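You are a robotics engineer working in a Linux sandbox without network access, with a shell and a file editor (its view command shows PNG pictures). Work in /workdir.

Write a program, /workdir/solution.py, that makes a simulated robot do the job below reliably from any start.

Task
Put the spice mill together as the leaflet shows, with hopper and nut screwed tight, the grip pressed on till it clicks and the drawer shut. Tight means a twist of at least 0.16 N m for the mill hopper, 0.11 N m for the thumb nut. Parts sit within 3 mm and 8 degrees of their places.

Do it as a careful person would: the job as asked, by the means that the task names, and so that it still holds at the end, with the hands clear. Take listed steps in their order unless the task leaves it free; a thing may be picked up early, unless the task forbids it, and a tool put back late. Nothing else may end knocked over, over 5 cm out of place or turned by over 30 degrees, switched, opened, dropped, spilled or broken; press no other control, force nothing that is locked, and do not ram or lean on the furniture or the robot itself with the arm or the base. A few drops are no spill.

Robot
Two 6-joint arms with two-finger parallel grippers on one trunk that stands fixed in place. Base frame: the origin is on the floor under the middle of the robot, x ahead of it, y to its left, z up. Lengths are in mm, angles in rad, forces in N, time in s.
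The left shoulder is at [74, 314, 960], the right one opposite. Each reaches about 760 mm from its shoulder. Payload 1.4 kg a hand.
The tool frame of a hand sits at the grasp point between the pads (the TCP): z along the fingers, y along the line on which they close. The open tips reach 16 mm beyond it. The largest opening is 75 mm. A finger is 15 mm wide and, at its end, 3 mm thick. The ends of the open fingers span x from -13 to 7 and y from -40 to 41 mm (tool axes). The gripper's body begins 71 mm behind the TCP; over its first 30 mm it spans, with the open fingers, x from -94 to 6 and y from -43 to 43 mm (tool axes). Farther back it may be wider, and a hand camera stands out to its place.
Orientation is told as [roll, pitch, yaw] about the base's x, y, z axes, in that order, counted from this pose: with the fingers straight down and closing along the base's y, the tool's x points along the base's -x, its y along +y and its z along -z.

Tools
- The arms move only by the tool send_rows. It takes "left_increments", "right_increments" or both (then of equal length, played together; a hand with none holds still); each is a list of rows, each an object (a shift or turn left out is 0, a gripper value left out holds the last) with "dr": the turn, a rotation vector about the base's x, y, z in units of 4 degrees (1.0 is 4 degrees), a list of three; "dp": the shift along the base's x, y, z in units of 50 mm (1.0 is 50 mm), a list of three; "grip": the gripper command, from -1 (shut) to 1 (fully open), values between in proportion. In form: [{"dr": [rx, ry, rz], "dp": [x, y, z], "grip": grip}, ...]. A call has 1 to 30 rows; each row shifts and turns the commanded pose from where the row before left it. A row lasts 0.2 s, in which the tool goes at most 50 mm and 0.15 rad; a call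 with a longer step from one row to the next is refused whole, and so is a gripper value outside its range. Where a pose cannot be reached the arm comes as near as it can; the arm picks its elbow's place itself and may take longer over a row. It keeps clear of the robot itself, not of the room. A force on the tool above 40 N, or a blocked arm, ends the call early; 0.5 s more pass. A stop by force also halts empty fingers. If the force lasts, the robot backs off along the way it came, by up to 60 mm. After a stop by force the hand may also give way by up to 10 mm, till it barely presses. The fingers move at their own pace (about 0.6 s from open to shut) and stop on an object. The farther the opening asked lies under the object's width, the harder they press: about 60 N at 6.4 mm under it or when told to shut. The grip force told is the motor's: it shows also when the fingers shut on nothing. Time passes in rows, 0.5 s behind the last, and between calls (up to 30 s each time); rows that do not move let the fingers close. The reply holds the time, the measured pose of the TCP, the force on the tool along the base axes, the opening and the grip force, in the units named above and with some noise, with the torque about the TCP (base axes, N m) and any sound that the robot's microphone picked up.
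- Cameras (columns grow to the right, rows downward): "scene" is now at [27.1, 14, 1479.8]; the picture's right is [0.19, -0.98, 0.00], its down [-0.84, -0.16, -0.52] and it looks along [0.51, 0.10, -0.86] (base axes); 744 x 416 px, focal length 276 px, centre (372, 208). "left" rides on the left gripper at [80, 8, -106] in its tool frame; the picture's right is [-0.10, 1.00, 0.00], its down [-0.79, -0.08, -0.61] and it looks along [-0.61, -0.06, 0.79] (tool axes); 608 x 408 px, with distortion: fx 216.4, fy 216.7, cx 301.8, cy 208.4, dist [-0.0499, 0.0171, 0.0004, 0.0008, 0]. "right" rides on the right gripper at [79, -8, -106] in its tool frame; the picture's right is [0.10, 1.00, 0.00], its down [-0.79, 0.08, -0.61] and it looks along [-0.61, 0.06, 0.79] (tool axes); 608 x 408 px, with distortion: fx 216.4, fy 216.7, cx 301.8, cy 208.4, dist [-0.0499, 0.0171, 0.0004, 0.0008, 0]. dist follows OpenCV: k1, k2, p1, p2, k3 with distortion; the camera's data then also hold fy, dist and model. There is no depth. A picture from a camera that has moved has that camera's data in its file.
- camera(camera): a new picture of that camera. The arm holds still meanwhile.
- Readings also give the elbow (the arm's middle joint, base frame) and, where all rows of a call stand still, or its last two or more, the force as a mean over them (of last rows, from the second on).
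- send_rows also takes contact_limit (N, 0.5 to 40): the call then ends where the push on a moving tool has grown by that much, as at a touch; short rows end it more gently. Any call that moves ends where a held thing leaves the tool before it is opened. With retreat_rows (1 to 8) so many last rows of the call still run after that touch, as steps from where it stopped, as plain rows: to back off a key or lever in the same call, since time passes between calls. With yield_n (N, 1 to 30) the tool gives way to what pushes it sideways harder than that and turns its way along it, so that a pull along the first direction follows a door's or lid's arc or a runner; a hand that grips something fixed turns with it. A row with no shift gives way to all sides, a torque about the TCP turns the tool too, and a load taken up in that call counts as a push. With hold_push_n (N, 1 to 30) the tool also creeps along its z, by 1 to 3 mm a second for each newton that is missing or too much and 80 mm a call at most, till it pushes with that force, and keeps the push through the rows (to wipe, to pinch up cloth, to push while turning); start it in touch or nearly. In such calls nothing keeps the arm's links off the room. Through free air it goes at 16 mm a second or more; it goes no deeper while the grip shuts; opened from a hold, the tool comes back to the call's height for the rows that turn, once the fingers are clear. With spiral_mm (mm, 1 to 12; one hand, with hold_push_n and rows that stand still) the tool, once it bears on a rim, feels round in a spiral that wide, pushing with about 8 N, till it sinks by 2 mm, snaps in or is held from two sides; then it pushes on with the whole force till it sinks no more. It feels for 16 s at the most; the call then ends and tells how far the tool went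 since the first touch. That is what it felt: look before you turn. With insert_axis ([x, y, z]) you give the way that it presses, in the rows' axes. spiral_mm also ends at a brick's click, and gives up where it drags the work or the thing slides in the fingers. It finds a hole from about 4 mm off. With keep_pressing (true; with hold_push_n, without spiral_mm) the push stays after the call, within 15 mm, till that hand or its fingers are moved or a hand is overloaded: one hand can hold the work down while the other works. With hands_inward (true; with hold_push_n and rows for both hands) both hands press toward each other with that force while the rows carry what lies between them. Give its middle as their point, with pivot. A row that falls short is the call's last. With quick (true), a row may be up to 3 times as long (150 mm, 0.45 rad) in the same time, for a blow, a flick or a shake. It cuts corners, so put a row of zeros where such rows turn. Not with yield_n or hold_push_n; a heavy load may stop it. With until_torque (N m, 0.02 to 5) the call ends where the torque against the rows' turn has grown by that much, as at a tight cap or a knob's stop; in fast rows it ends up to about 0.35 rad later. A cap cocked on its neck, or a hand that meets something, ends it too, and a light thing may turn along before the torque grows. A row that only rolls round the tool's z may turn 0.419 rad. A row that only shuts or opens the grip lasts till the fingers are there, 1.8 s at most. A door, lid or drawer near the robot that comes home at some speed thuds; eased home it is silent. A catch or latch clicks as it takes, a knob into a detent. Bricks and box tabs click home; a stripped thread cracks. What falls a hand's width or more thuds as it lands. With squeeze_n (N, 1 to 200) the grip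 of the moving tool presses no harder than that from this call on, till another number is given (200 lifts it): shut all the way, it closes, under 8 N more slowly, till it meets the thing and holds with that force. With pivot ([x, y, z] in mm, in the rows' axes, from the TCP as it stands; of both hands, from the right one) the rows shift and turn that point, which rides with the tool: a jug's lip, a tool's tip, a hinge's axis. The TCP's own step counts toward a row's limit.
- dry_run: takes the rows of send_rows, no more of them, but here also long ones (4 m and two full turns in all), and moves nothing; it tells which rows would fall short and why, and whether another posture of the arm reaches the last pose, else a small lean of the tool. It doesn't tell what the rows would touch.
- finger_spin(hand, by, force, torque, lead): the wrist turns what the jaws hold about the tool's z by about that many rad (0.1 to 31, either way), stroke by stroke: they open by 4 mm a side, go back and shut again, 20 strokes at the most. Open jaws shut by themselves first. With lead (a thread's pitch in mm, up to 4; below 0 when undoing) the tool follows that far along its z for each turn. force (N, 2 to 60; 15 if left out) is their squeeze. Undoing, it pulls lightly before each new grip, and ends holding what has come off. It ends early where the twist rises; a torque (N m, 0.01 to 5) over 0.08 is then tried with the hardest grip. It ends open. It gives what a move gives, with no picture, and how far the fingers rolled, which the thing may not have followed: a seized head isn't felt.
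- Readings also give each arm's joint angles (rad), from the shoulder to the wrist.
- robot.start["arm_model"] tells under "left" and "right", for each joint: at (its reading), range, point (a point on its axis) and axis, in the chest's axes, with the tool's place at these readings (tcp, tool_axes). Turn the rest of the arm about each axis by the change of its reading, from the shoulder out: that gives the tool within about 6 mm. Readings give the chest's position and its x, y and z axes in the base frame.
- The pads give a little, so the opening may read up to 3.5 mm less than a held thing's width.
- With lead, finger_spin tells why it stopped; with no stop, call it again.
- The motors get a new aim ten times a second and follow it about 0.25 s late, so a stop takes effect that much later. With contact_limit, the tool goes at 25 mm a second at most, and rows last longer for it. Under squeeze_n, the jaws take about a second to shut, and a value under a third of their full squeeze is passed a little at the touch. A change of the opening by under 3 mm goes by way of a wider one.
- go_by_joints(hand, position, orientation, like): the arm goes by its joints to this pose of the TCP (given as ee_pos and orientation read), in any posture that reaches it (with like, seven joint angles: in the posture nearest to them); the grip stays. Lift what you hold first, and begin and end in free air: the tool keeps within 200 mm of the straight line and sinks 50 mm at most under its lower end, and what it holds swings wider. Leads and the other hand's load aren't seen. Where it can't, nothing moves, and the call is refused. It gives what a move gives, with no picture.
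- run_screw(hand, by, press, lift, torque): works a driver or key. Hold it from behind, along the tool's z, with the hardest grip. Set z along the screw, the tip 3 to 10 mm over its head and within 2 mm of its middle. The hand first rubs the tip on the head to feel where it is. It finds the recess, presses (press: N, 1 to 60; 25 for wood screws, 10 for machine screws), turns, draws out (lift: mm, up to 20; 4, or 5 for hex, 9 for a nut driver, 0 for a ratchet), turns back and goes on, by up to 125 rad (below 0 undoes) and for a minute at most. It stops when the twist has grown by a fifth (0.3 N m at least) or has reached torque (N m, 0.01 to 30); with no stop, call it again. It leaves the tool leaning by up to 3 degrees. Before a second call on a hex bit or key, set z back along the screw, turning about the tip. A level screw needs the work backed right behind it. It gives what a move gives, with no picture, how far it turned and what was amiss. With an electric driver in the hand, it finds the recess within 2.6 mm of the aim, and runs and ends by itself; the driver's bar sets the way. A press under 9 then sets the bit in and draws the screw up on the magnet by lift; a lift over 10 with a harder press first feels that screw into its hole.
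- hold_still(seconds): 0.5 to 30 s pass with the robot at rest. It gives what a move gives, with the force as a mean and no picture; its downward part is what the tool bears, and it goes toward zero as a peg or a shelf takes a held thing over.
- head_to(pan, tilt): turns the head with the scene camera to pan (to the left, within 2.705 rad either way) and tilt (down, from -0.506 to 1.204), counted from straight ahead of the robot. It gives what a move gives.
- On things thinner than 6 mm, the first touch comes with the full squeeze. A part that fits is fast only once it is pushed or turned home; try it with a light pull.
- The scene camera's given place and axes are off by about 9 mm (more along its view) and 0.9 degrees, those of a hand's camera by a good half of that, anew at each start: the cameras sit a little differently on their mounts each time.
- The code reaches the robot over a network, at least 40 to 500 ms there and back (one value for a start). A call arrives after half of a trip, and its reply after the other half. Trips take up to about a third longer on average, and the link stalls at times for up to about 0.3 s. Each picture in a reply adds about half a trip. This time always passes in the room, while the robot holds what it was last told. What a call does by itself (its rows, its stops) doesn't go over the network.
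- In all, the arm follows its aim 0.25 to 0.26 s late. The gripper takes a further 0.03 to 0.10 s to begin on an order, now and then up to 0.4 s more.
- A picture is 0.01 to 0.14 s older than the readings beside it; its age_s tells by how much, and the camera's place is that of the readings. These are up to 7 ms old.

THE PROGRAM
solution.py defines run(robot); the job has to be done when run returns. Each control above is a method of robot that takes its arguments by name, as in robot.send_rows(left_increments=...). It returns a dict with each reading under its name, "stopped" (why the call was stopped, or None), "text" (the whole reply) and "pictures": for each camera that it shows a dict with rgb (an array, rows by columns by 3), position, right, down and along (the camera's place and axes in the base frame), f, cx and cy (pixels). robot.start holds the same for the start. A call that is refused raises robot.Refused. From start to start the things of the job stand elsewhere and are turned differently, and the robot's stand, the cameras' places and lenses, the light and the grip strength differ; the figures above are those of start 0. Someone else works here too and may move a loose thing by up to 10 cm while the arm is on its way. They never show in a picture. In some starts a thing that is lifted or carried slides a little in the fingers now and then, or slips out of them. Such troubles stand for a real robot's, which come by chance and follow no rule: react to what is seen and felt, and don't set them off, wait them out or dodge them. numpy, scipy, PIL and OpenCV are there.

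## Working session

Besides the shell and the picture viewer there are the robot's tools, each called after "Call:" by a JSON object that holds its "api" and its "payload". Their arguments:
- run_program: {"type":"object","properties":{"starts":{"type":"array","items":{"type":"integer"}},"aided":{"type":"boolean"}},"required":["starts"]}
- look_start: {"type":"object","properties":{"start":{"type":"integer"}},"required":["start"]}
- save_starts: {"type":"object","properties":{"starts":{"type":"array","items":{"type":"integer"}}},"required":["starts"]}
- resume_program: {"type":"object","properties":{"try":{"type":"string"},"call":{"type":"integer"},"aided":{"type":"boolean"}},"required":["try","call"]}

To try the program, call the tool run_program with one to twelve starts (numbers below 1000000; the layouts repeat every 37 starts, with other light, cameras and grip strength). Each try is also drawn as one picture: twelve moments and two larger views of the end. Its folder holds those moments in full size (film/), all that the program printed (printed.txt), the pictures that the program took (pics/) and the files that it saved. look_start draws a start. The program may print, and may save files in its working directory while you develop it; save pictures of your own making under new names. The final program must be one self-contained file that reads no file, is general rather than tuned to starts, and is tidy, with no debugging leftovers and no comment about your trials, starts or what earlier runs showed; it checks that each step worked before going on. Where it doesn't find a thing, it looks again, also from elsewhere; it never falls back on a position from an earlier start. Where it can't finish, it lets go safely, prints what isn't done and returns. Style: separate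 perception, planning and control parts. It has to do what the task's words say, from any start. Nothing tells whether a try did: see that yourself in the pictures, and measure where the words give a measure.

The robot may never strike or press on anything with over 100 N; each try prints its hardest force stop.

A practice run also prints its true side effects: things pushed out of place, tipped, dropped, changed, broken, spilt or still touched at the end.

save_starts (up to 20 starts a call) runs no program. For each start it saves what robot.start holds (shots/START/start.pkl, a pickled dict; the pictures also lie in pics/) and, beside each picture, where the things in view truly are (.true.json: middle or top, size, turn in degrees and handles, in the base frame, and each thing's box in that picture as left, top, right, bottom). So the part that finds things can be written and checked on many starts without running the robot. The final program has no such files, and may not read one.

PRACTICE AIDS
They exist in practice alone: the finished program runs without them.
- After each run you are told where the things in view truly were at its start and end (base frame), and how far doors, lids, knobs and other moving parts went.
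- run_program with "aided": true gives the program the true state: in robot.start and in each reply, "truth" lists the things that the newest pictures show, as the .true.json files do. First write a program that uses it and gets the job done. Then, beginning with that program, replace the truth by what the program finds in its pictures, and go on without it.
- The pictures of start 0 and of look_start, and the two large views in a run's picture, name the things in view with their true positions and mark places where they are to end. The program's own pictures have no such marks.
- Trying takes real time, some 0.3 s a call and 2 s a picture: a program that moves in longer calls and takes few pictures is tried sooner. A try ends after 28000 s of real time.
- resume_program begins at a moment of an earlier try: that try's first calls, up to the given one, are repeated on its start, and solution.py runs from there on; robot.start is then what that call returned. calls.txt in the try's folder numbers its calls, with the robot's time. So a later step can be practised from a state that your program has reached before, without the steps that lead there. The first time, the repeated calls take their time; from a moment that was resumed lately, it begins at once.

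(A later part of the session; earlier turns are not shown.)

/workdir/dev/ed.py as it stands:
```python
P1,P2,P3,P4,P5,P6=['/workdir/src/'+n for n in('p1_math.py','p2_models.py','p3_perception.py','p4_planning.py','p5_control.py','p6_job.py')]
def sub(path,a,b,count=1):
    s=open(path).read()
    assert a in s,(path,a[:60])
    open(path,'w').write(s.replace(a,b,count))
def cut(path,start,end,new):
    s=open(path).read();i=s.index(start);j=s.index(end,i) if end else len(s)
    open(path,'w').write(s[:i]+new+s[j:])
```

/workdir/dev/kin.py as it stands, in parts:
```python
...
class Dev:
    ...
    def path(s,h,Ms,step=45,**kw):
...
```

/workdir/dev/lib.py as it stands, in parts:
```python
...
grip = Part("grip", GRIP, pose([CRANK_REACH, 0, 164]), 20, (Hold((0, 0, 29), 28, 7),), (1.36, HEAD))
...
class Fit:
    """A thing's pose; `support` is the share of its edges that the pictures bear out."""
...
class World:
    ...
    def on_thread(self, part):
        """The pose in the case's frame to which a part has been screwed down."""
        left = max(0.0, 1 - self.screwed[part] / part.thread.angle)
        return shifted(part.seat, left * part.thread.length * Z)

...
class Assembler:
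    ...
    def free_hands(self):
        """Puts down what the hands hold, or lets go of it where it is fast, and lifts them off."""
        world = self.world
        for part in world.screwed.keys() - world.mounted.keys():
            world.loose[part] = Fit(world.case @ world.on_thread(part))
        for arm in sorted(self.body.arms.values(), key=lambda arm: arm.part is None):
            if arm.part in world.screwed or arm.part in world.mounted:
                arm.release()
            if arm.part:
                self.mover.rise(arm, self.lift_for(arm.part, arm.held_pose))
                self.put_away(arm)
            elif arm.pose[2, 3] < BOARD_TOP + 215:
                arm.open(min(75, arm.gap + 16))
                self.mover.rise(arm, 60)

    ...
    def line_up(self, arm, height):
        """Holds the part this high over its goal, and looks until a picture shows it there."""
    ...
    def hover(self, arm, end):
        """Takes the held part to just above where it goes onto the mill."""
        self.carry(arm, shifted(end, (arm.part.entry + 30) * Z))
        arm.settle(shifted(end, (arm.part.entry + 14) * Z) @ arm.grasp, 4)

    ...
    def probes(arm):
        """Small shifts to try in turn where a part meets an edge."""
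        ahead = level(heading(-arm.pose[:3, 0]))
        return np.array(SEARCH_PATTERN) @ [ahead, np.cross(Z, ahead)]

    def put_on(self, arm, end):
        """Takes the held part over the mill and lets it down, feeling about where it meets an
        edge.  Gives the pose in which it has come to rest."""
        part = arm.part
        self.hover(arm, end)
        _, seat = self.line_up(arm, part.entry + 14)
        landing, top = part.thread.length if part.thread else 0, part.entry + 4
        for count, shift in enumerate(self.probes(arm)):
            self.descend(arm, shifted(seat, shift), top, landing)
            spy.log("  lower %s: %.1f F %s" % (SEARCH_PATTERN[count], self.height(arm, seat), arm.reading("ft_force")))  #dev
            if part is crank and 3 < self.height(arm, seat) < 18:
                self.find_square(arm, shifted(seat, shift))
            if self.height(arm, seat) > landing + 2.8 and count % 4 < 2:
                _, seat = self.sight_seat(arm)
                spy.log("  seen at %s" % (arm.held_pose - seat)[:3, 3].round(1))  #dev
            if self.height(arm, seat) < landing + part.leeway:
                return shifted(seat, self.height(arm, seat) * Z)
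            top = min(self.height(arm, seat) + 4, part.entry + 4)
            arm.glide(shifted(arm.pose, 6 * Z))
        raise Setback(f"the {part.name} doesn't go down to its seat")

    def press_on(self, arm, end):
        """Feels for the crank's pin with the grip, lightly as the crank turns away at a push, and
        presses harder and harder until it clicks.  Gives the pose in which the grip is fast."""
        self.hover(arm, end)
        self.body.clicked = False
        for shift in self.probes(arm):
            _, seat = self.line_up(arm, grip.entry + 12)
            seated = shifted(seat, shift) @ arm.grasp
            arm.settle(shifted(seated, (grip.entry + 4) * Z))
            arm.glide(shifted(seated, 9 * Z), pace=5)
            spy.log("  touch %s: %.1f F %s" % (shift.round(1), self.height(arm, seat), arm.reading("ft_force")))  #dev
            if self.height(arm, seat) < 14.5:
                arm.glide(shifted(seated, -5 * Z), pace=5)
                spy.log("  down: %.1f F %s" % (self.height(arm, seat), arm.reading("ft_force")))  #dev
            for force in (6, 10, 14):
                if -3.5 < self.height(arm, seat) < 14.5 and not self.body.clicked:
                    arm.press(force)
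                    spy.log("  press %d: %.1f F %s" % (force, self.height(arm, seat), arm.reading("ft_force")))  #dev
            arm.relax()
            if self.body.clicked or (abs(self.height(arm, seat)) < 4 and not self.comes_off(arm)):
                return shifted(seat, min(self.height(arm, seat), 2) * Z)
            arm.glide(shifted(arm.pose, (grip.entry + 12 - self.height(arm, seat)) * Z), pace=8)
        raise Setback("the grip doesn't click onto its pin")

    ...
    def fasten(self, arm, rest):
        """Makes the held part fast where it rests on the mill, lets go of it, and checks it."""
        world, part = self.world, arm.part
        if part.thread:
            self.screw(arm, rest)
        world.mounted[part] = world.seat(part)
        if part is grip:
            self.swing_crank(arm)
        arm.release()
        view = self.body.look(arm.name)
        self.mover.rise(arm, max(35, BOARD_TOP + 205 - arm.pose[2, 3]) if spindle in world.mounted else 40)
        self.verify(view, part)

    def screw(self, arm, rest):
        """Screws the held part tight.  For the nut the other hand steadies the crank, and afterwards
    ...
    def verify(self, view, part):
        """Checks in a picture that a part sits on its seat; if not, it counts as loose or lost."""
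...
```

```bash
cd /workdir && cat src/p4_planning.py
```

```text
# ======================================================================================
# Planning
# ======================================================================================

HOVER = 45.0
TURN_STEP = np.pi / 12
TURNS = np.arange(-12, 12) * TURN_STEP
EASY_PITCH = 0.55
REGRASP_COST = 3.0
NO_LOAD = np.zeros((0, 3))
CHANCE = np.random.default_rng(0)
# The robot's own stand: its plate, its mast, and the feet of the two arms.
STAND = Shape(box((-300, 176), (-480, 480), (0, 861), UNKNOWN),
              box((-300, 50), (-60, 60), (843, 1600), UNKNOWN),
              *(box((-20, 130), (y - 65, y + 65), (843, 1010), UNKNOWN) for y in (-300, 300)))
DRAWER_LANE = Shape(box((-60, 60), (-200, -52), (-20, 80), UNKNOWN))
# The drawer goes in with one corner first.  The middle of its rear end against the opening:
# how far in, how far aside and how far up it is, and the drawer's turn.
DRAWER_WAY = np.array([(-14, 4, -1, 0.17), (-1, 4, -1, 0.17), (1, -6, -1, 0.17), (4, -5, -1, 0.08),
                       (6, -4, -1, 0), (12, -2, -1, 0), (24, 0, 0, 0), (36, 0, 0, 0), (50, 0, 0, 0)])


class World:
    """Where the things are: loose parts as fits, mounted ones as poses in the case's frame.
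    `screwed` holds the angle by which each threaded part has been turned on."""

    def __init__(self):
        self.board = self.case = None
        self.loose, self.mounted, self.screwed = {}, {}, {}
        self.crank_turn = 0.0

    def things(self, *without, case=None):
        """Shapes and poses of all things but these; `case` moves the mill elsewhere."""
        case = self.case if case is None else case
        fixed = [] if self.board is None else [(LEAFLET, self.board),
                                               (BLOCK, self.board @ BLOCK_ON_BOARD)]
        fixed += [] if case is None or CASE in without else [(CASE, case)]
        placed = {part: fit.frame for part, fit in self.loose.items()}
        placed.update({part: case @ seat for part, seat in self.mounted.items()})
        return fixed + [(part.shape, frame) for part, frame in placed.items() if part not in without]

    def knows(self, part):
        return part in self.loose or part in self.mounted

    def mill(self):
        """The case with the parts that are fast in it as one shape, and what it is made of."""
        parts = [part for part in (drawer, ring, hopper, cover, collar)
                 if part in self.mounted and norm(self.mounted[part][:3, 3] - part.seat[:3, 3]) < 1]
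        return Shape(*CASE.solids, *(solid.placed(self.mounted[part]) for part in parts
                                     for solid in part.shape.solids)), [CASE] + parts

    def seat(self, part):
        return spun(self.crank_turn) @ part.seat if part in (crank, grip) else part.seat

    def droop(self, part):
        """How a part leans on its seat: the crank hangs down until the nut is tight."""
        return pose(rotation=about(1, CRANK_DROOP * (part is crank and nut not in self.mounted)))

    def on_thread(self, part):
        """The pose in the case's frame to which a part has been screwed down."""
        left = max(0.0, 1 - self.screwed[part] / part.thread.angle)
        return shifted(part.seat, left * part.thread.length * Z)

    def in_lane(self, shape, frames):
        points = apply(inv(self.case) @ frames, shape.skin(15))
        return (DRAWER_LANE.distance(points.reshape(-1, 3), 1) < 0).reshape(points.shape[:-1]).any(-1)


class Space:
    """The room that an arm has among the things and the balls that cover the other arm.
    `whim` adds chance to the costs, so that a plan that has failed is not made again."""
    MARGIN = 22.0
    # The robot itself keeps the hand off its stand, and needs less room there than the balls take.
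    STAND_RELIEF = 13.0

    def __init__(self, kin, board, things, other_arm, whim=0.0):
        self.kin, self.board, self.things, self.other_arm, self.whim = kin, board, things, other_arm, whim

    def clearances(self, q, gap, load=NO_LOAD):
        """For a stack of postures: how far arm and load are from the floor under them, and from all
        else, which includes the board's edge.  Balls far from the fingertips count as larger, as
        their place is less sure."""
        centres, radii = self.kin.balls(q, gap)
        tips = self.kin.forward(q)
        radii = radii + 0.035 * np.clip(norm(centres[0] - tips[0, :3, 3], axis=1) - 40, 0, 200)
        centres = np.concatenate([apply(tips, load), centres], 1)
        radii = np.r_[np.zeros(len(load)), radii]
        points, sizes = centres.reshape(-1, 3), np.tile(radii, len(q))

        def from_thing(shape, frame):
            gaps = shape.distance(apply(inv(frame), points), sizes + self.MARGIN) - sizes
            return gaps.reshape(len(q), -1)

        from_stand = from_thing(STAND, np.eye(4))[:, :-5]
        from_stand[:, -len(HAND_BALLS):] += self.STAND_RELIEF
        free = from_stand.min(1)
        for thing in self.things:
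            free = np.minimum(free, from_thing(*thing).min(1))
        others, other_radii = self.other_arm
        near = norm(tips[:, None, :3, 3] - others, axis=2).min(1) < 380
        if near.any():
            gaps = cdist(centres[near].reshape(-1, 3), others) - other_radii - 8
            free[near] = np.minimum(free[near], (gaps.min(1).reshape(-1, len(radii)) - radii).min(1))
        floor = (centres[..., 2] - radii - TABLE_TOP).min(1)
        if self.board is not None:
            from_board = from_thing(SLAB, self.board)
            beside = (abs(apply(inv(self.board), centres)[..., :2]) > SLAB.high[:2]).any(-1)
            floor = np.minimum(floor, from_board.min(1))
            free = np.minimum(free, np.where(beside, from_board, np.inf).min(1))
        return floor, np.minimum(free, self.MARGIN)

    def costs(self, frames, gap):
        """How awkward each tool pose is; infinite where it can't be taken."""
        q = self.kin.inverse(frames.reshape(-1, 4, 4))
        slack, costs = self.kin.slack(q), np.full(len(q), np.inf)
        reached = np.flatnonzero(slack > 0.04)
        for batch in np.array_split(reached, len(reached) // 400 + 1) if len(reached) else ():
            floor, free = self.clearances(q[batch], gap)
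            awkward = 3 * np.exp(-abs(free) / 3) + 2 * np.exp(-slack[batch] / 0.1) + 0.1 * q[batch, 5] ** 2
            costs[batch] = np.where((floor > -0.5) & (free > 1), awkward, np.inf)
        costs += self.whim * (CHANCE.random() + CHANCE.random(len(costs)) / 2)
        return costs.reshape(frames.shape[:-2])

    def route(self, start, goal, gap, load=NO_LOAD):
        """Postures that lead to the goal by straight moves of the joints, or None."""
        ends = np.array([start, goal])
        at_ends = np.minimum(*self.clearances(ends, gap, load)) - 1.5
        shares = np.linspace(0, 1, 31)[1:, None]

        def legs(a, b):
            """Length of each leg and how much too close it comes to anything."""
            q = (a[:, None] + shares * (b - a)[:, None]).reshape(-1, 6)
            free, away = np.minimum(*self.clearances(q, gap, load)), norm(q[:, None] - ends, axis=2)
            wanted, least = (np.minimum((at_ends + growth * away).min(1), most)
                             for growth, most in ((40, self.MARGIN - 1), (5, 9)))
            lack = np.where(free < least, np.inf, np.maximum(wanted - free, 0))
            return norm((a - b) * JOINT_LEVERS, axis=-1) + 50 * lack.reshape(-1, len(shares)).max(1)

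        direct = norm((start - goal) * JOINT_LEVERS)
        routes = [(legs(ends[:1], ends[1:])[0], [goal])]
        if routes[0][0] > direct + 50:
            stops = self.stops_between(ends, gap, load)
            there, onward = legs(ends[:1], stops), legs(stops, ends[1:])
            routes.append(((there + onward).min() + 50, [stops[(there + onward).argmin()], goal]))
            if min(cost for cost, _ in routes) > direct + 300:
                firsts, lasts = (np.argsort(costs + 2 * (1050 - self.kin.forward(stops)[:, 2, 3]).clip(0))[:12]
                                 for costs in (there, onward))
                a, b = np.array(list(itertools.product(firsts, lasts))).T
                costs = there[a] + legs(stops[a], stops[b]) + onward[b] + 100
                routes.append((costs.min(), [stops[a[costs.argmin()]], stops[b[costs.argmin()]], goal]))
        cost, postures = min(routes, key=lambda route: route[0])
        return postures if np.isfinite(cost) else None

    def stops_between(self, ends, gap, load):
        """Postures in free air to go by: above both ends, and strewn along the way."""
        above = shifted(self.kin.forward(ends), np.array([25, 50, 80, 120, 170])[:, None, None] * Z)
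        chance = np.random.default_rng(0)
        strewn = ends[0] + chance.uniform(-0.2, 1.2, (600, 1)).clip(0, 1) * (ends[1] - ends[0])
        strewn += chance.random((600, 1)) * chance.normal((0, -0.4, 0, 0, 0, 0), (0.2, 0.4, 0.4, 0.4, 0.3, 0.3),
                                                          (600, 6))
        above, strewn = (q[self.kin.slack(q) > 0.04] for q in (self.kin.inverse(above).reshape(-1, 6), strewn))
        return np.vstack([above, strewn[np.minimum(*self.clearances(strewn, gap, load)) > 15][:90]])

    def free_turn(self, frame, centre, gap):
        """The lowest and highest angle by which the tool can revolve about an upright line.  The
        elbow stays bent, as a stretched arm is hard to place."""
        angles, limits = np.radians(np.arange(4, 200, 4)), []
        least_bend = min(0.95, self.kin.inverse(frame)[2] - 0.35)
        for sign in (-1, 1):
            frames = revolved(frame, sign * angles, centre)
            free = np.isfinite(self.costs(frames, gap)) & (self.kin.inverse(frames)[:, 2] > least_bend)
            limits.append(sign * np.r_[0, angles][np.argmin(np.r_[free, False])])
        return limits


def viewpoints(space, point, ranges):
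    """Tool poses from which the hand's camera sees a point, with range, bearing and elevation."""
    options = np.array(list(itertools.product(ranges, np.arange(-1.2, 1.3, 0.3), (0.6, 0.85, 1.1),
                                              (-0.3, 0, 0.3), (-0.2, 0, 0.2))))
    reach, bearing, elevation, aside, roll = options.T
    yaw = bearing + heading(point - space.kin.base)
    eyes = point + reach[:, None] * np.c_[-np.cos(yaw) * np.cos(elevation),
                                          -np.sin(yaw) * np.cos(elevation), np.sin(elevation)]
    frames = tool(eyes, yaw + aside, np.pi / 2 - elevation - 0.25, roll) @ pose(-space.kin.mount[:3, 3])
    easy = space.costs(frames, 75) < 0.9
    return frames[easy], options[easy]


def lookout(space, point, reach, bearing):
    """The viewpoint nearest to this range and bearing, and how far off that it is."""
    frames, options = viewpoints(space, point, (reach, reach + 50, reach + 100))
    offness = norm((options - [reach, bearing, 1.0, 0, 0]) / [150, 1, 0.5, 0.6, 0.4], axis=1)
    for index in np.argsort(offness):
        eye = apply(frames[index], space.kin.mount[:3, 3])
        line = eye + np.linspace(0, 0.75, 30)[:, None] * (point - eye)
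        if all(shape.distance(apply(inv(frame), line), 20).min() > 15
               for shape, frame in space.things if shape in (CASE, LEAFLET)):
            return offness[index], frames[index]
    return np.inf, None


def calibration_views(space, point, count):
    """Viewpoints that together tell most about the errors of the arm's joints."""
    frames, options = viewpoints(space, point, (230, 290, 350))
    q, slopes = space.kin.inverse(frames), []
    for nudge in np.diag(Kinematics.SPREAD[:7]):
        offsets = nudge[:6] + nudge[6] * np.sin(q[:, 1:2]) * np.eye(6)[1]
        motion = space.kin.forward(q + offsets) @ np.linalg.inv(frames)
        slopes.append(np.c_[apply(motion, point[None])[:, 0] - point,
                            Rotation.from_matrix(motion[:, :3, :3]).as_rotvec() / 0.005])
    slopes += [np.tile(row, (len(q), 1)) for row in np.diag([10, 10, 0, 0, 0, 4])[[0, 1, 5]]]
    slopes = np.stack(slopes, -1)
    gains = slopes.swapaxes(1, 2) @ slopes
    chosen = [norm((options - [290, 0, 0.85, 0, 0]) / [200, 1, 1, 1, 1], axis=1).argmin()]
    while len(chosen) < count:
        chosen.append(np.linalg.slogdet(np.eye(10) + gains[chosen].sum(0) + gains)[1].argmax())
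    return frames[chosen[:1] + sorted(chosen[1:], key=lambda index: q[index, 5])]


@dataclass(eq=False)
class Grasp:
    """The tool's pose in a part's frame, and how far the fingers open for it."""
    hold: Hold
    pitch: float
    gap: float
    frame: np.ndarray


@dataclass
class Move:
    """One arm takes a part from one pose to another; `mounts` if that is its way into the mill."""
    part: Part
    arm: str
    grasp: Grasp
    start: np.ndarray
    end: np.ndarray
    mounts: bool
    cost: float


def grasps_of(part, spare, holds=None):
    found = []
    for hold in holds or part.holds:
        gap = min(75.0, hold.width + 2 * spare)
        balls = hand_balls(gap)
        for spin, pitch in itertools.product(hold.spins, TURNS):
            frame = tool(hold.point, spin, pitch) @ pose(-hold.depth * Z)
            if (part.shape.distance(apply(frame, balls[:, :3]), 60) > balls[:, 3] + 2).all():
                found.append(Grasp(hold, pitch, gap, frame))
    return found


def variants(part, frames):
    """All poses that are the same for this part, along a new last axis of the stack."""
    return frames[..., None, :, :] @ spun(TURNS if part.is_round else np.zeros(1))


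def pick_costs(space, grasps, frames, lifts, slant):
    """For each grasp and each pose of a lying part: how awkward it is to take or leave it so."""
    costs = np.full((len(grasps),) + frames.shape[:-2], np.inf)
    for row, grasp in zip(costs, grasps):
        tools = frames @ grasp.frame
        pitch = np.arctan2(-tools[..., 2, 0], -tools[..., 2, 2])
        usable = (pitch > -0.75) & (pitch < 1.1) & (abs(tools[..., 2, 1]) < slant)
        for lift in lifts:
            cost = space.costs(shifted(tools[usable], lift * Z), grasp.gap)
            row[usable] = cost if lift == lifts[0] else np.maximum(row[usable], cost)
            usable &= np.isfinite(row)
        row += 0.7 * abs(pitch - EASY_PITCH) + 1.5 * abs(tools[..., 2, 1]) + grasp.hold.cost
    return costs


def run_lengths(free):
    """For each entry on a circle of turns: how many free ones lie in a row with it."""
    rolled = [[np.roll(free, way * k, -1) for k in range(free.shape[-1])] for way in (-1, 1)]
    return np.maximum(np.cumprod(rolled, 1).sum((0, 1)) - 1, 0)


def drawer_way(case, side):
    depth, aside, up, turn = DRAWER_WAY.T
    rear = pose(np.c_[-side * aside, depth - 52, drawer.seat[2, 3] + up], about(2, side * turn))
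    return case @ rear @ pose(-DRAWER.high[1] * Y)


def drawer_side(case, kin):
    """The drawer is first turned toward the line from the shoulder."""
    return np.sign(wrap(heading(case[:3, 3] - kin.base) - heading(case[:3, 1]), np.pi) + 1e-6)


def mount_costs(space, world, part, grasps):
    """For each grasp: how awkward it is to mount the part with it, and the part's pose for that."""
    if part is drawer:
        way = drawer_way(world.case, drawer_side(world.case, space.kin))
        ends, ways = way[:1], np.array([[shifted(way[0], HOVER * Z), way[0], way[4], way[6]]])
    else:
        seat = world.case @ world.seat(part)
        ends = seat @ spun(TURNS)
        ways = shifted(ends[:, None], np.array([0, part.entry / 2, part.entry + 30])[:, None] * Z)
    costs = np.array([space.costs(ways @ grasp.frame, grasp.gap).max(1) if abs(grasp.pitch) < 1.4
                      else np.full(len(ways), np.inf) for grasp in grasps])
    if part.thread or part is crank:
        room = run_lengths(np.isfinite(costs))
        costs += np.where(room > 3, 16 / np.maximum(room, 1), np.inf)
    if part is crank:
        costs[:, TURNS != 0] = np.inf
    if part is grip:
        costs += 0.8 * abs(np.sin(TURNS))
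    if part is drawer:
        costs += [[0.8 * np.isinf(space.costs(way[7:] @ grasp.frame, grasp.gap)).sum()] for grasp in grasps]
    costs += np.array([[1.2 * abs(grasp.pitch - EASY_PITCH) + 3 * (grasp.pitch > 1.1)
                        + grasp.hold.cost * (1 + grasp.hold.cost)] for grasp in grasps])
    return costs.min(1), ends[costs.argmin(1)]


def rest_poses(world, part, rolls, avoid=()):
    """Poses on free spots of the board in which a part can be put down."""
    spots = apply(world.board, np.mgrid[-135:140:45, -280:290:40, 0:1].reshape(3, -1).T)
    rotations = np.concatenate([about(2, np.zeros(1) if part.is_round and roll in (0, HEAD) else TURNS)
                                @ about(0, roll) for roll in rolls])
    shape = part.shape
    offsets = -(rotations @ shape.middle) * [1, 1, 0]
    offsets[:, 2] = -(rotations[:, 2] @ shape.corners.T).min(1)
    frames = pose(spots[:, None] + offsets, rotations).reshape(-1, 4, 4)
    points = apply(frames, shape.skin(15))
    free = (abs(apply(inv(world.board), points)[..., :2]) < BOARD.high[:2] - 12).all((1, 2))
    for other, frame in world.things(part) + list(avoid):
        gaps = other.distance(apply(inv(frame), points[free].reshape(-1, 3)), 30)
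        free[free] = gaps.reshape(-1, points.shape[1]).min(1) > 24
    if part is not drawer and drawer not in world.mounted:
        free &= ~world.in_lane(shape, frames)
    frames = frames[free]
    return frames[np.random.default_rng(0).permutation(len(frames))[:500]]


def canonical(part, frame):
    """A round part's pose, spun so that its x is level."""
    return frame @ spun(np.arctan2(-frame[2, 0], frame[2, 1])) if part.is_round else frame


def plan_move(spaces, world, part, lift, mount_spaces=None, avoid=(), spare=9.0):
    """The first move on the easiest way to mount a part, putting it down in between if need be.
    Without `mount_spaces` the part is only to be set aside, clear of `avoid`."""
    grasps = grasps_of(part, spare)
    starts = variants(part, canonical(part, world.loose[part].frame))
    picks = {arm: pick_costs(space, grasps, starts, (0, 15, lift), 0.75) for arm, space in spaces.items()}
    goals = {arm: mount_costs(space, world, part, grasps) for arm, space in (mount_spaces or {}).items()}

    def best(onward, mounts):
        moves = []
        for arm, (costs, ends) in onward.items():
            totals = picks[arm].min(1) + costs
            index = totals.argmin()
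            moves.append(Move(part, arm, grasps[index], starts[picks[arm][index].argmin()],
                              ends[index], mounts, totals[index]))
        return moves

    moves = best(goals, True)
    if min((move.cost for move in moves), default=np.inf) > REGRASP_COST + 2.5:
        rolls = [] if part is spindle else [0]
        tilt = angle_between(starts[0, :3, 2], Z)
        rolls += [part.rolls[0]] * int(tilt > 1) + [SIDE + 0.2] * int(tilt > 2.2)
        rests = variants(part, rest_poses(world, part, rolls, avoid)) if rolls else []
        if len(rests):
            moves += best(via_rests(spaces, grasps, rests, goals, starts[0]), False)
    move = min(moves, key=lambda move: move.cost, default=None)
    return move if move and np.isfinite(move.cost) else None


def via_rests(spaces, grasps, rests, goals, start):
    """For each arm and grasp: the cost of going on by way of a rest, and the part's pose there."""
    tables = {arm: pick_costs(space, grasps, rests, (0, HOVER), 0.1) for arm, space in spaces.items()}
    least = {arm: table.min(2) for arm, table in tables.items()}
    toll = REGRASP_COST + norm(rests[:, 0, :3, 3] - start[:3, 3], axis=1) / 600
    to_go = {arm: goals[arm][0] if arm in goals else np.full(len(grasps), np.inf) for arm in spaces}
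    onward = toll if goals else toll + np.abs(rests[:, 0, 2, 2] - 1)
    for _ in range(3 if goals else 0):
        onward = toll + np.min([(least[arm] + to_go[arm][:, None]).min(0) for arm in spaces], axis=0)
        to_go = {arm: np.minimum(to_go[arm], (least[arm] + onward).min(1)) for arm in spaces}
    found = {}
    for arm, table in tables.items():
        totals = (table + onward[:, None]).reshape(len(grasps), -1)
        found[arm] = totals.min(1), rests.reshape(-1, 4, 4)[totals.argmin(1)]
    return found


def knob_pushes():
    """Ways to set the shut fingers against the end of the drawer's knob."""
    hold, balls = Hold((0, -29, 22.6), 0, 6, cost=2.5), hand_balls(0)
    for spin, pitch in itertools.product(TURNS[::2], TURNS[12:17]):
        for frame in shifted(tool(hold.point, spin, pitch) @ pose(-hold.depth * Z), -np.arange(12)[:, None] * Y):
            if (DRAWER.distance(apply(frame, balls[:, :3]), 60) > balls[:, 3]).all():
                yield Grasp(hold, pitch, 0, frame)
                break


def plan_shutting(spaces, case, out):
    """The arm and the grasp that best push the drawer in from this far out, and how far out that
    leaves it.  While it would droop, it is better held."""
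    outs = np.linspace(out, 0, 9)
    frames = case @ shifted(drawer.seat, -outs[:, None] * Y)
    frames = np.concatenate([shifted(frames[:1], HOVER * Z), frames])
    grasps = grasps_of(drawer, 8, KNOB + drawer.holds[:1]) + list(knob_pushes())
    best = (np.inf, None, None, None)
    for (arm, space), grasp in itertools.product(spaces.items(), grasps):
        costs = np.maximum.accumulate(space.costs(frames @ grasp.frame, grasp.gap))[3:]
        costs += 0.7 * abs(grasp.pitch - EASY_PITCH) + grasp.hold.cost + 4 * (outs[2:] > 0) + outs[2:] / 10
        costs += 20 * (out > 55 and not grasp.gap)
        best = min(best, (costs.min(), arm, grasp, outs[2:][costs.argmin()]), key=lambda option: option[0])
    return best[1:]


def plan_steadying(spaces, crank_frame, turner=None):
    """Which arm turns the nut, and the tool pose with which the other one straddles the end of
    the crank meanwhile.  Also gives the number of turn steps that this leaves to the first."""
    best = (0, None, None, None)
    seat = crank_frame @ inv(crank.seat) @ nut.seat @ spun(TURNS)
    turning = np.array([seat @ grasp.frame for grasp in grasps_of(nut, 6) if 0.5 < grasp.pitch < 1.1])
    for (name, space), (helper, helper_space) in itertools.permutations(spaces.items()):
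        for turn, pitch in itertools.product(TURNS[9:16], (0.6, 0.9, 1.2)) if helper != turner else ():
            frame = crank_frame @ tool([CRANK_REACH, 0, 5], np.pi + turn, pitch) @ pose(-6 * Z)
            cost = helper_space.costs(np.array([frame, frame @ pose(-HOVER * Z)]), 36).max()
            if np.isfinite(cost):
                balls = helper_space.kin.balls(helper_space.kin.inverse(frame), 24)
                beside = Space(space.kin, space.board, space.things, balls)
                room = run_lengths(np.isfinite(beside.costs(turning, 36))).max()
                best = max(best, (room - cost - abs(turn), name, frame, beside), key=lambda option: option[0])
    return best


def plan_crank_turn(spaces, world):
    """The crank's direction: as on the leaflet, or the nearest in which the arms can work."""
    ratings = {}
    for turn in sorted(TURNS[::2], key=abs):
        trial = copy.copy(world)
        trial.crank_turn = turn
        frame = world.case @ trial.seat(crank)
        mount = min(mount_costs(space, trial, crank, grasps_of(crank, 9))[0].min() for space in spaces.values())
        beside = {arm: Space(space.kin, space.board, space.things + [(CRANK, frame)], space.other_arm)
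                  for arm, space in spaces.items()}
        ratings[turn] = min(plan_steadying(beside, frame)[0] - 7, 4 - mount) if mount < np.inf else -np.inf
        if ratings[turn] > 0:
            break
    return max(ratings, key=ratings.get)
```

```bash
cd /workdir && python3 - <<'E'
import sys; sys.path.insert(0,'dev')
from ed import *
sub(P6,'''        self.hover(arm, end)
        self.body.clicked = False
        for shift in self.probes(arm):
            _, seat = self.line_up(arm, grip.entry + 12)''','''        self.body.clicked = False
        self.hover(arm, end)
        for shift in self.probes(arm):
            _, seat = self.line_up(arm, grip.entry + 12)''')
sub(P6,'''            world.loose[part] = Fit(world.case @ world.on_thread(part))
        for arm in sorted''','''            world.loose[part] = Fit(world.case @ world.on_thread(part))
        if self.body.clicked and nut in self.done:
            world.mounted[grip] = world.seat(grip)
        for arm in sorted''')
sub(P6,'''        self.verify(view, part)

    def screw''','''        if not part.thread and part is not grip:
            self.verify(view, part)

    def screw''')
E
grep -v '^[3]' runs/034_start210/log.txt | tail -32 | cut -c3-200; grep -h swung runs/03[34]*/log.txt | cut -c1-60
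```

```text
 900s c500 #60 mill 0.65 [-1.1  1.1  3.4] [-0.27 -0.14 -0.31]
 900s c500 #60 VERIFY thumb nut 0.76 off [-0.3  0.1 -0.2] tilt 0.7 |true foot 170.0 (seat 170.0) tilt 0
 910s c503 #61 board in scene 0.89 [ 0.5  0.1 -0. ] -0.0
 910s c503 #61 mill in scene 0.77 [ 3.1  0.6 -2. ] -0.2
 910s c503 #61 MOVE grip right ASIDE hold (0, 0, 29) pitch 30>30 gap 46 cost 4.5 to [ 436. -205.  752.]
 916s c506 #62 close grip 0.83 (0.77) at [ 526. -304.  772.] tilt 0 |true err [-5.7  0.8  0.8] tilt 0
 921s c510 #62 picked gap 26.4 miss [-0.2  0.1  0.7]
 924s c513 #63 held 0.82 [ 0.1 -0.8  0.3] [-0.5 -0.1  0. ]; wide 0.83 [ 0.  -0.9  0.4] [-0.3 -0.1 -2.3] |true err [-3.7  3.7  1.5] tilt 1 own tilt 0.4
 933s c519 #64 board in scene 0.89 [ 0.5  0.1 -0. ] -0.0
 933s c519 #64 mill in scene 0.76 [ 3.   0.7 -2. ] -0.3
 933s c519 #64 MOVE grip left mount hold (0, 0, 29) pitch 45>45 gap 46 cost 1.2 to [591.  64. 916.]
 942s c523 #65 close grip 0.85 (0.76) at [ 439. -207.  774.] tilt 0 |true err [-2.9  0.1  3.4] tilt 0
 948s c528 #65 picked gap 26.5 miss [ 0.4  0.3 -1.1]
 955s c533 #66 held 0.74 [-0.2 -0.1  1.2] [-0.1 -0.4  0. ]; wide 0.74 [-0.8 -0.1  1.3] [-0.1 -0.7  2.2] |true err [3.5 1.7 3.3] tilt 1 own tilt 0.5
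 955s c533 #66 mill 0.76 [0.8 2.3 2.2] [ 0.17  0.16 -0.58]
 955s c533 #66 crank seen 0.61 (0.81) turn 168.2 pin [-69.4  14.4 154.7] |true 169
 960s c537 #66   touch [0. 0. 0.]: 11.6 F [3.1, 0.2, 0.3]
 962s c538 #66 STOP None heard snap
 962s c538 #66   down: 1.1 F [2.2, -0.1, 2.1]
 962s c540 #67 mill 0.75 [-0.1  1.9  1.8] [ 0.17  0.28 -0.74]
 962s c540 #67 crank seen 0.46 (0.69) turn 165.7 pin [-68.4  17.  155. ] |true 166
 965s c541 #67 swung to 153.5
 965s c542 #68 mill 0.77 [0.2 3.  1.6] [ 0.22  0.14 -0.38]
 965s c542 #68 crank seen 0.45 (0.69) turn 153.7 pin [-63.1  30.8 154.9] |true 154
 967s c543 #68 swung to 149.5
 967s c544 #69 mill 0.78 [0.9 3.2 1.2] [ 0.18  0.13 -0.47]
 967s c544 #69 crank seen 0.45 (0.68) turn 149.5 pin [-60.7  35.3 154.9] |true 150
 971s c547 #70 mill 0.78 [1.1 2.4 2. ] [ 0.15  0.13 -0.57]
 971s c547 #70 VERIFY grip 0.75 off [-1.6  0.6  1. ] tilt 1.4 |true foot 164.0 (seat 164.0) tilt 2
 982s c551 #71 mill 0.72 [-0.3  1.9  1.3] [-0.05  0.11 -0.62]
 982s c551 #71 INSPECT drawer 0.59 out 1.9
 989s c553 #71 END cpu 107 rss 258
1  940s c454 #67 swung to -15.1
1  942s c456 #68 swung to -10.9
1  944s c458 #69 swung to -6.3
1  992s c447 #60 swung to -0.5
1  985s c600 #75 swung to -0.5
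1 1160s c537 #76 swung to -11.6
1 1163s c539 #77 swung to -3.7
1  844s c434 #59 swung to -0.3
1 1100s c510 #73 swung to -0.2
1  951s c480 #67 swung to -1.9
1  954s c482 #68 swung to -0.1
1  838s c447 #60 swung to -0.9
1 1022s c551 #70 swung to 0.7
1  830s c419 #58 swung to -0.3
1  826s c441 #57 swung to 0.6
1 1059s c613 #85 swung to 0.2
1 1014s c532 #71 swung to -0.4
1  854s c449 #61 swung to -0.2
1 1041s c530 #75 swung to 0.6
1  965s c541 #67 swung to 153.5
1  967s c543 #68 swung to 149.5
1 1057s c487 #72 swung to 0.6
1  798s c405 #55 swung to -0.2
1  908s c471 #65 swung to -0.1
1  870s c448 #64 swung to 0.0
1  964s c588 #75 swung to -0.0
```

```bash
cd /workdir && grep -v '^[23]' runs/034_start210/log.txt | grep -A28 "MOVE crank" | cut -c3-200 | tail -42; cat dev/t_plan.py | head -50
```

```text
 487s c264 #47 MOVE crank right ASIDE hold (70.0, 0, 20) pitch -10>30 gap 26 cost 18.5 to [ 403. -134.  752.]
 502s c267 #48 close crank 0.69 (0.80) at [ 428. -339.  759.] tilt 35 |true err [-7.7  4.4  1.8] tilt 36 dyaw 0.1
 507s c271 #48 picked gap 6.9 miss [0.1 0.1 0.8]
 514s c274 #49 held 0.72 [ 0.5 -0.7  1.6] [ 0.2  0.5 -0.4]; wide 0.72 [ 0.5 -0.6  1.6] [ 0.   1.  -0.6] |true err [-3.4  3.7  1.6] tilt 2 dyaw 0.4 own tilt 1.0
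 524s c280 #50 MOVE crank left mount hold (70.0, 0, 20) pitch 45>45 gap 26 cost 10.5 to [578.  -5. 908.]
 544s c284 #51 close crank 0.72 (0.85) at [ 437. -125.  768.] tilt 0 |true err [-3.3  3.1  2.4] tilt 0 dyaw -0.6
 549s c288 #51 picked gap 6.9 miss [ 1.  -0.5  1.4]
 556s c293 #52 held 0.70 [-0.   0.3  0.4] [ 0.1 -0.4  0. ]; wide 0.70 [-0.4  0.3  0.6] [ 0.3 -0.5  0.6] |true err [0.1 1.  2.2] tilt 1 dyaw -0.2 own tilt 0.6
 556s c293 #52 mill 0.76 [0.3 0.9 1.9] [ 0.09  0.22 -0.13]
 559s c295 #52   lower (0, 0): 24.8 F [0.8, -0.1, 3.7]
 559s c296 #53 held 0.70 [ 0.3  0.8 -0. ] [ 0.  -0.2  0.3]; wide 0.69 [0.1 0.7 0. ] [ 0.2 -0.2  0.9] |true err [0.7 2.4 1. ] tilt 2 dyaw -0.6 own tilt 2.0
 559s c296 #53 mill 0.74 [1.5 2.8 1.3] [0.07 0.32 0.4 ]
 559s c296 #53   seen at [ 5.2 -5.9 25.4]
 565s c301 #53   lower (0, 0): 1.0 F [3.4, -1.7, 1.3]
 568s c304 #54 mill 0.74 [0.3 2.1 2.2] [ 0.24  0.22 -0.39]
 568s c304 #54 VERIFY crank 0.68 off [ 0.2  0.6 -0.1] tilt 3.8 |true foot 149.0 (seat 156.3) tilt 5
 568s c304 #54 crank seen 0.72 (0.79) turn 168.9 pin [-68.7  13.1 149.9] |true 169
 574s c306 #55 MOVE thumb nut right mount hold (0, 0, 10) pitch 45>45 gap 41 cost 3.9 to [578.  -5. 922.]
 581s c309 #56 close thumb nut 0.85 (0.84) at [ 383. -236.  763.] tilt 0 |true err [-4.2  2.6  1.3] tilt 0
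 586s c313 #56 picked gap 22.6 miss [-0.5  0.6  0.2]
 594s c318 #57 held 0.80 [-0.2 -0.6  1.1] [ 0.   0.  -0.1]; wide 0.80 [-1.  -0.9  1.3] [ 0.2  0.2 -2.3] |true err [1.4 3.5 3.3] tilt 1 own tilt 0.4
 594s c318 #57 mill 0.69 [-0.   2.1  3. ] [-0.15  0.16 -0.38]
 598s c322 #57   lower (0, 0): 10.8 F [0.4, 0.3, 1.8]
 598s c323 #58 held 0.81 [-0.2 -0.1 -0.4] [ 0.1  0.3 -0. ]; wide 0.80 [ 0.1  0.3 -0.4] [ 0.2  0.2 -0.4] |true err [0.9 3.4 2.1] tilt 1 own tilt 1.0
 598s c323 #58 mill 0.68 [-0.7  2.   2.1] [-0.2   0.26 -0.37]
 598s c323 #58   seen at [ 4.6  1.5 11.4]
 603s c328 #58   lower (0, 0): 5.7 F [-0.9, 0.3, 1.4]
 608s c331 #59 mill 0.78 [-1.7  1.6  1.8] [-0.   -0.22 -0.85]
 608s c331 #59 crank seen 0.45 (0.76) turn 168.8 pin [-68.5  13.  150.5] |true 168
 614s c336 #59 strokes -0.91 0.35
 866s c462 #59   stroke 6.18 h -5.2 M -0.02 STOP
 879s c479 #59   felt [0.04, 0.11, 0.1, 0.14, 0.11, 0.11, 0.14, 0.18, 0.16, 0.12, 0.17, 0.2, 0.13, 0.26, 0.17]
 893s c493 #59 TIGHT 6.43 turns [0.21, 0.27, 0.18, 0.23, 0.15, 0.26, 0.36]
from data import *
import json,sys
from m_fing import mount
def layout(s):
    T={}
    for c in ['scene','left','right']:
        for t in json.load(open(f'/workdir/shots/{s}/pics/000_{c}.true.json'))['things']: T[t['name']]=t
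    W=World();sp=T['burr spindle']['centre'];W.board=pose([sp[0]-90,sp[1]-160,752]);c=T['spice mill case']
    W.case=pose(np.r_[c['centre'][:2],752],about(2,np.radians(c['yaw'])))@pose([0,5,0])
    for n,p in NAMES.items():
        t=T[n];R=about(2,np.radians(t['yaw']));c=np.array(t['centre']);a=np.radians(t['tilt'])
        if t['tilt']>70: R=R@about(0,a)
        elif a: R=rot(a*np.cross(Z,board_edge(W.board,c)[1]))@R
        F=pose(c-R@p.shape.middle,R)
        if not a: F[2,3]=t['foot_top_z'][0]
        W.loose[p]=Fit(F)
    return W
K={h:Kinematics(np.array([60.,300*s,960]),mount(h)) for h,s in(('left',1),('right',-1))}
PARK={h:K[h].inverse(tool([220,500*s,1010])) for h,s in(('left',1),('right',-1))}
OTHER={'left':'right','right':'left'}
def spaces(W,*wo): return {h:Space(K[h],W.board,W.things(*wo),K[OTHER[h]].balls(PARK[OTHER[h]],75)) for h in K}
def desc(m):
    T=m.start@m.grasp.frame
    return '%s%s(p%.0f>%.0f c%.1f)'%(m.arm[0].upper(),'' if m.mounts else '*',np.degrees(np.arctan2(-T[2,0],-T[2,2])),np.degrees(m.grasp.pitch),m.cost)
def routes(W,p,m):
    S=spaces(W)[m.arm];k=K[m.arm];a=k.inverse(shifted(m.start,HOVER*Z)@m.grasp.frame)
    r=S.route(PARK[m.arm],a,m.grasp.gap);S=spaces(W,p)[m.arm]
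    b=k.inverse(shifted(m.end,(p.entry+30 if m.mounts and p is not drawer else HOVER)*Z)@m.grasp.frame)
    r2=S.route(a,b,m.grasp.hold.width,apply(inv(m.grasp.frame),p.shape.skin(15)))
    return ''.join('X' if x is None else str(len(x)) for x in(r,r2))
if __name__=='__main__':
  L=range(37) if len(sys.argv)<3 else map(int,sys.argv[2:])
  for s in list(L)[int(sys.argv[1])::2]:
    W=layout(s);o='%2d'%s;t=time.time()
    for p in PARTS[1:]:
        if W.in_lane(p.shape,W.loose[p].frame):
            m=plan_move(spaces(W,p),W,p,HOVER) or plan_move(spaces(W,p),W,p,HOVER,spare=4.5);o+=' aside:'+p.name[:3]+(desc(m) if m else '!!!')
            if m: W.loose[p]=Fit(m.end)
    for p in PARTS:
        o+=' '+p.name[:3]+':';S=spaces(W,p);G=S
        if p is crank: W.crank_turn=plan_crank_turn(S,W);o+='<%.0f>'%np.degrees(W.crank_turn)
        if p is nut:
            room,h,F,sp=plan_steadying(S,W.case@W.mounted[crank]);o+='[%s %.0f]'%(h,room);G={h:sp} if h else S
        for k in range(4):
            m=plan_move(S,W,p,HOVER,G)
            if not m: m=plan_move(S,W,p,HOVER,G,spare=4.5);o+='n'
            if not m: o+='!!!';break
            o+=desc(m)+routes(W,p,m)
            if m.mounts: break
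            F=m.end
```

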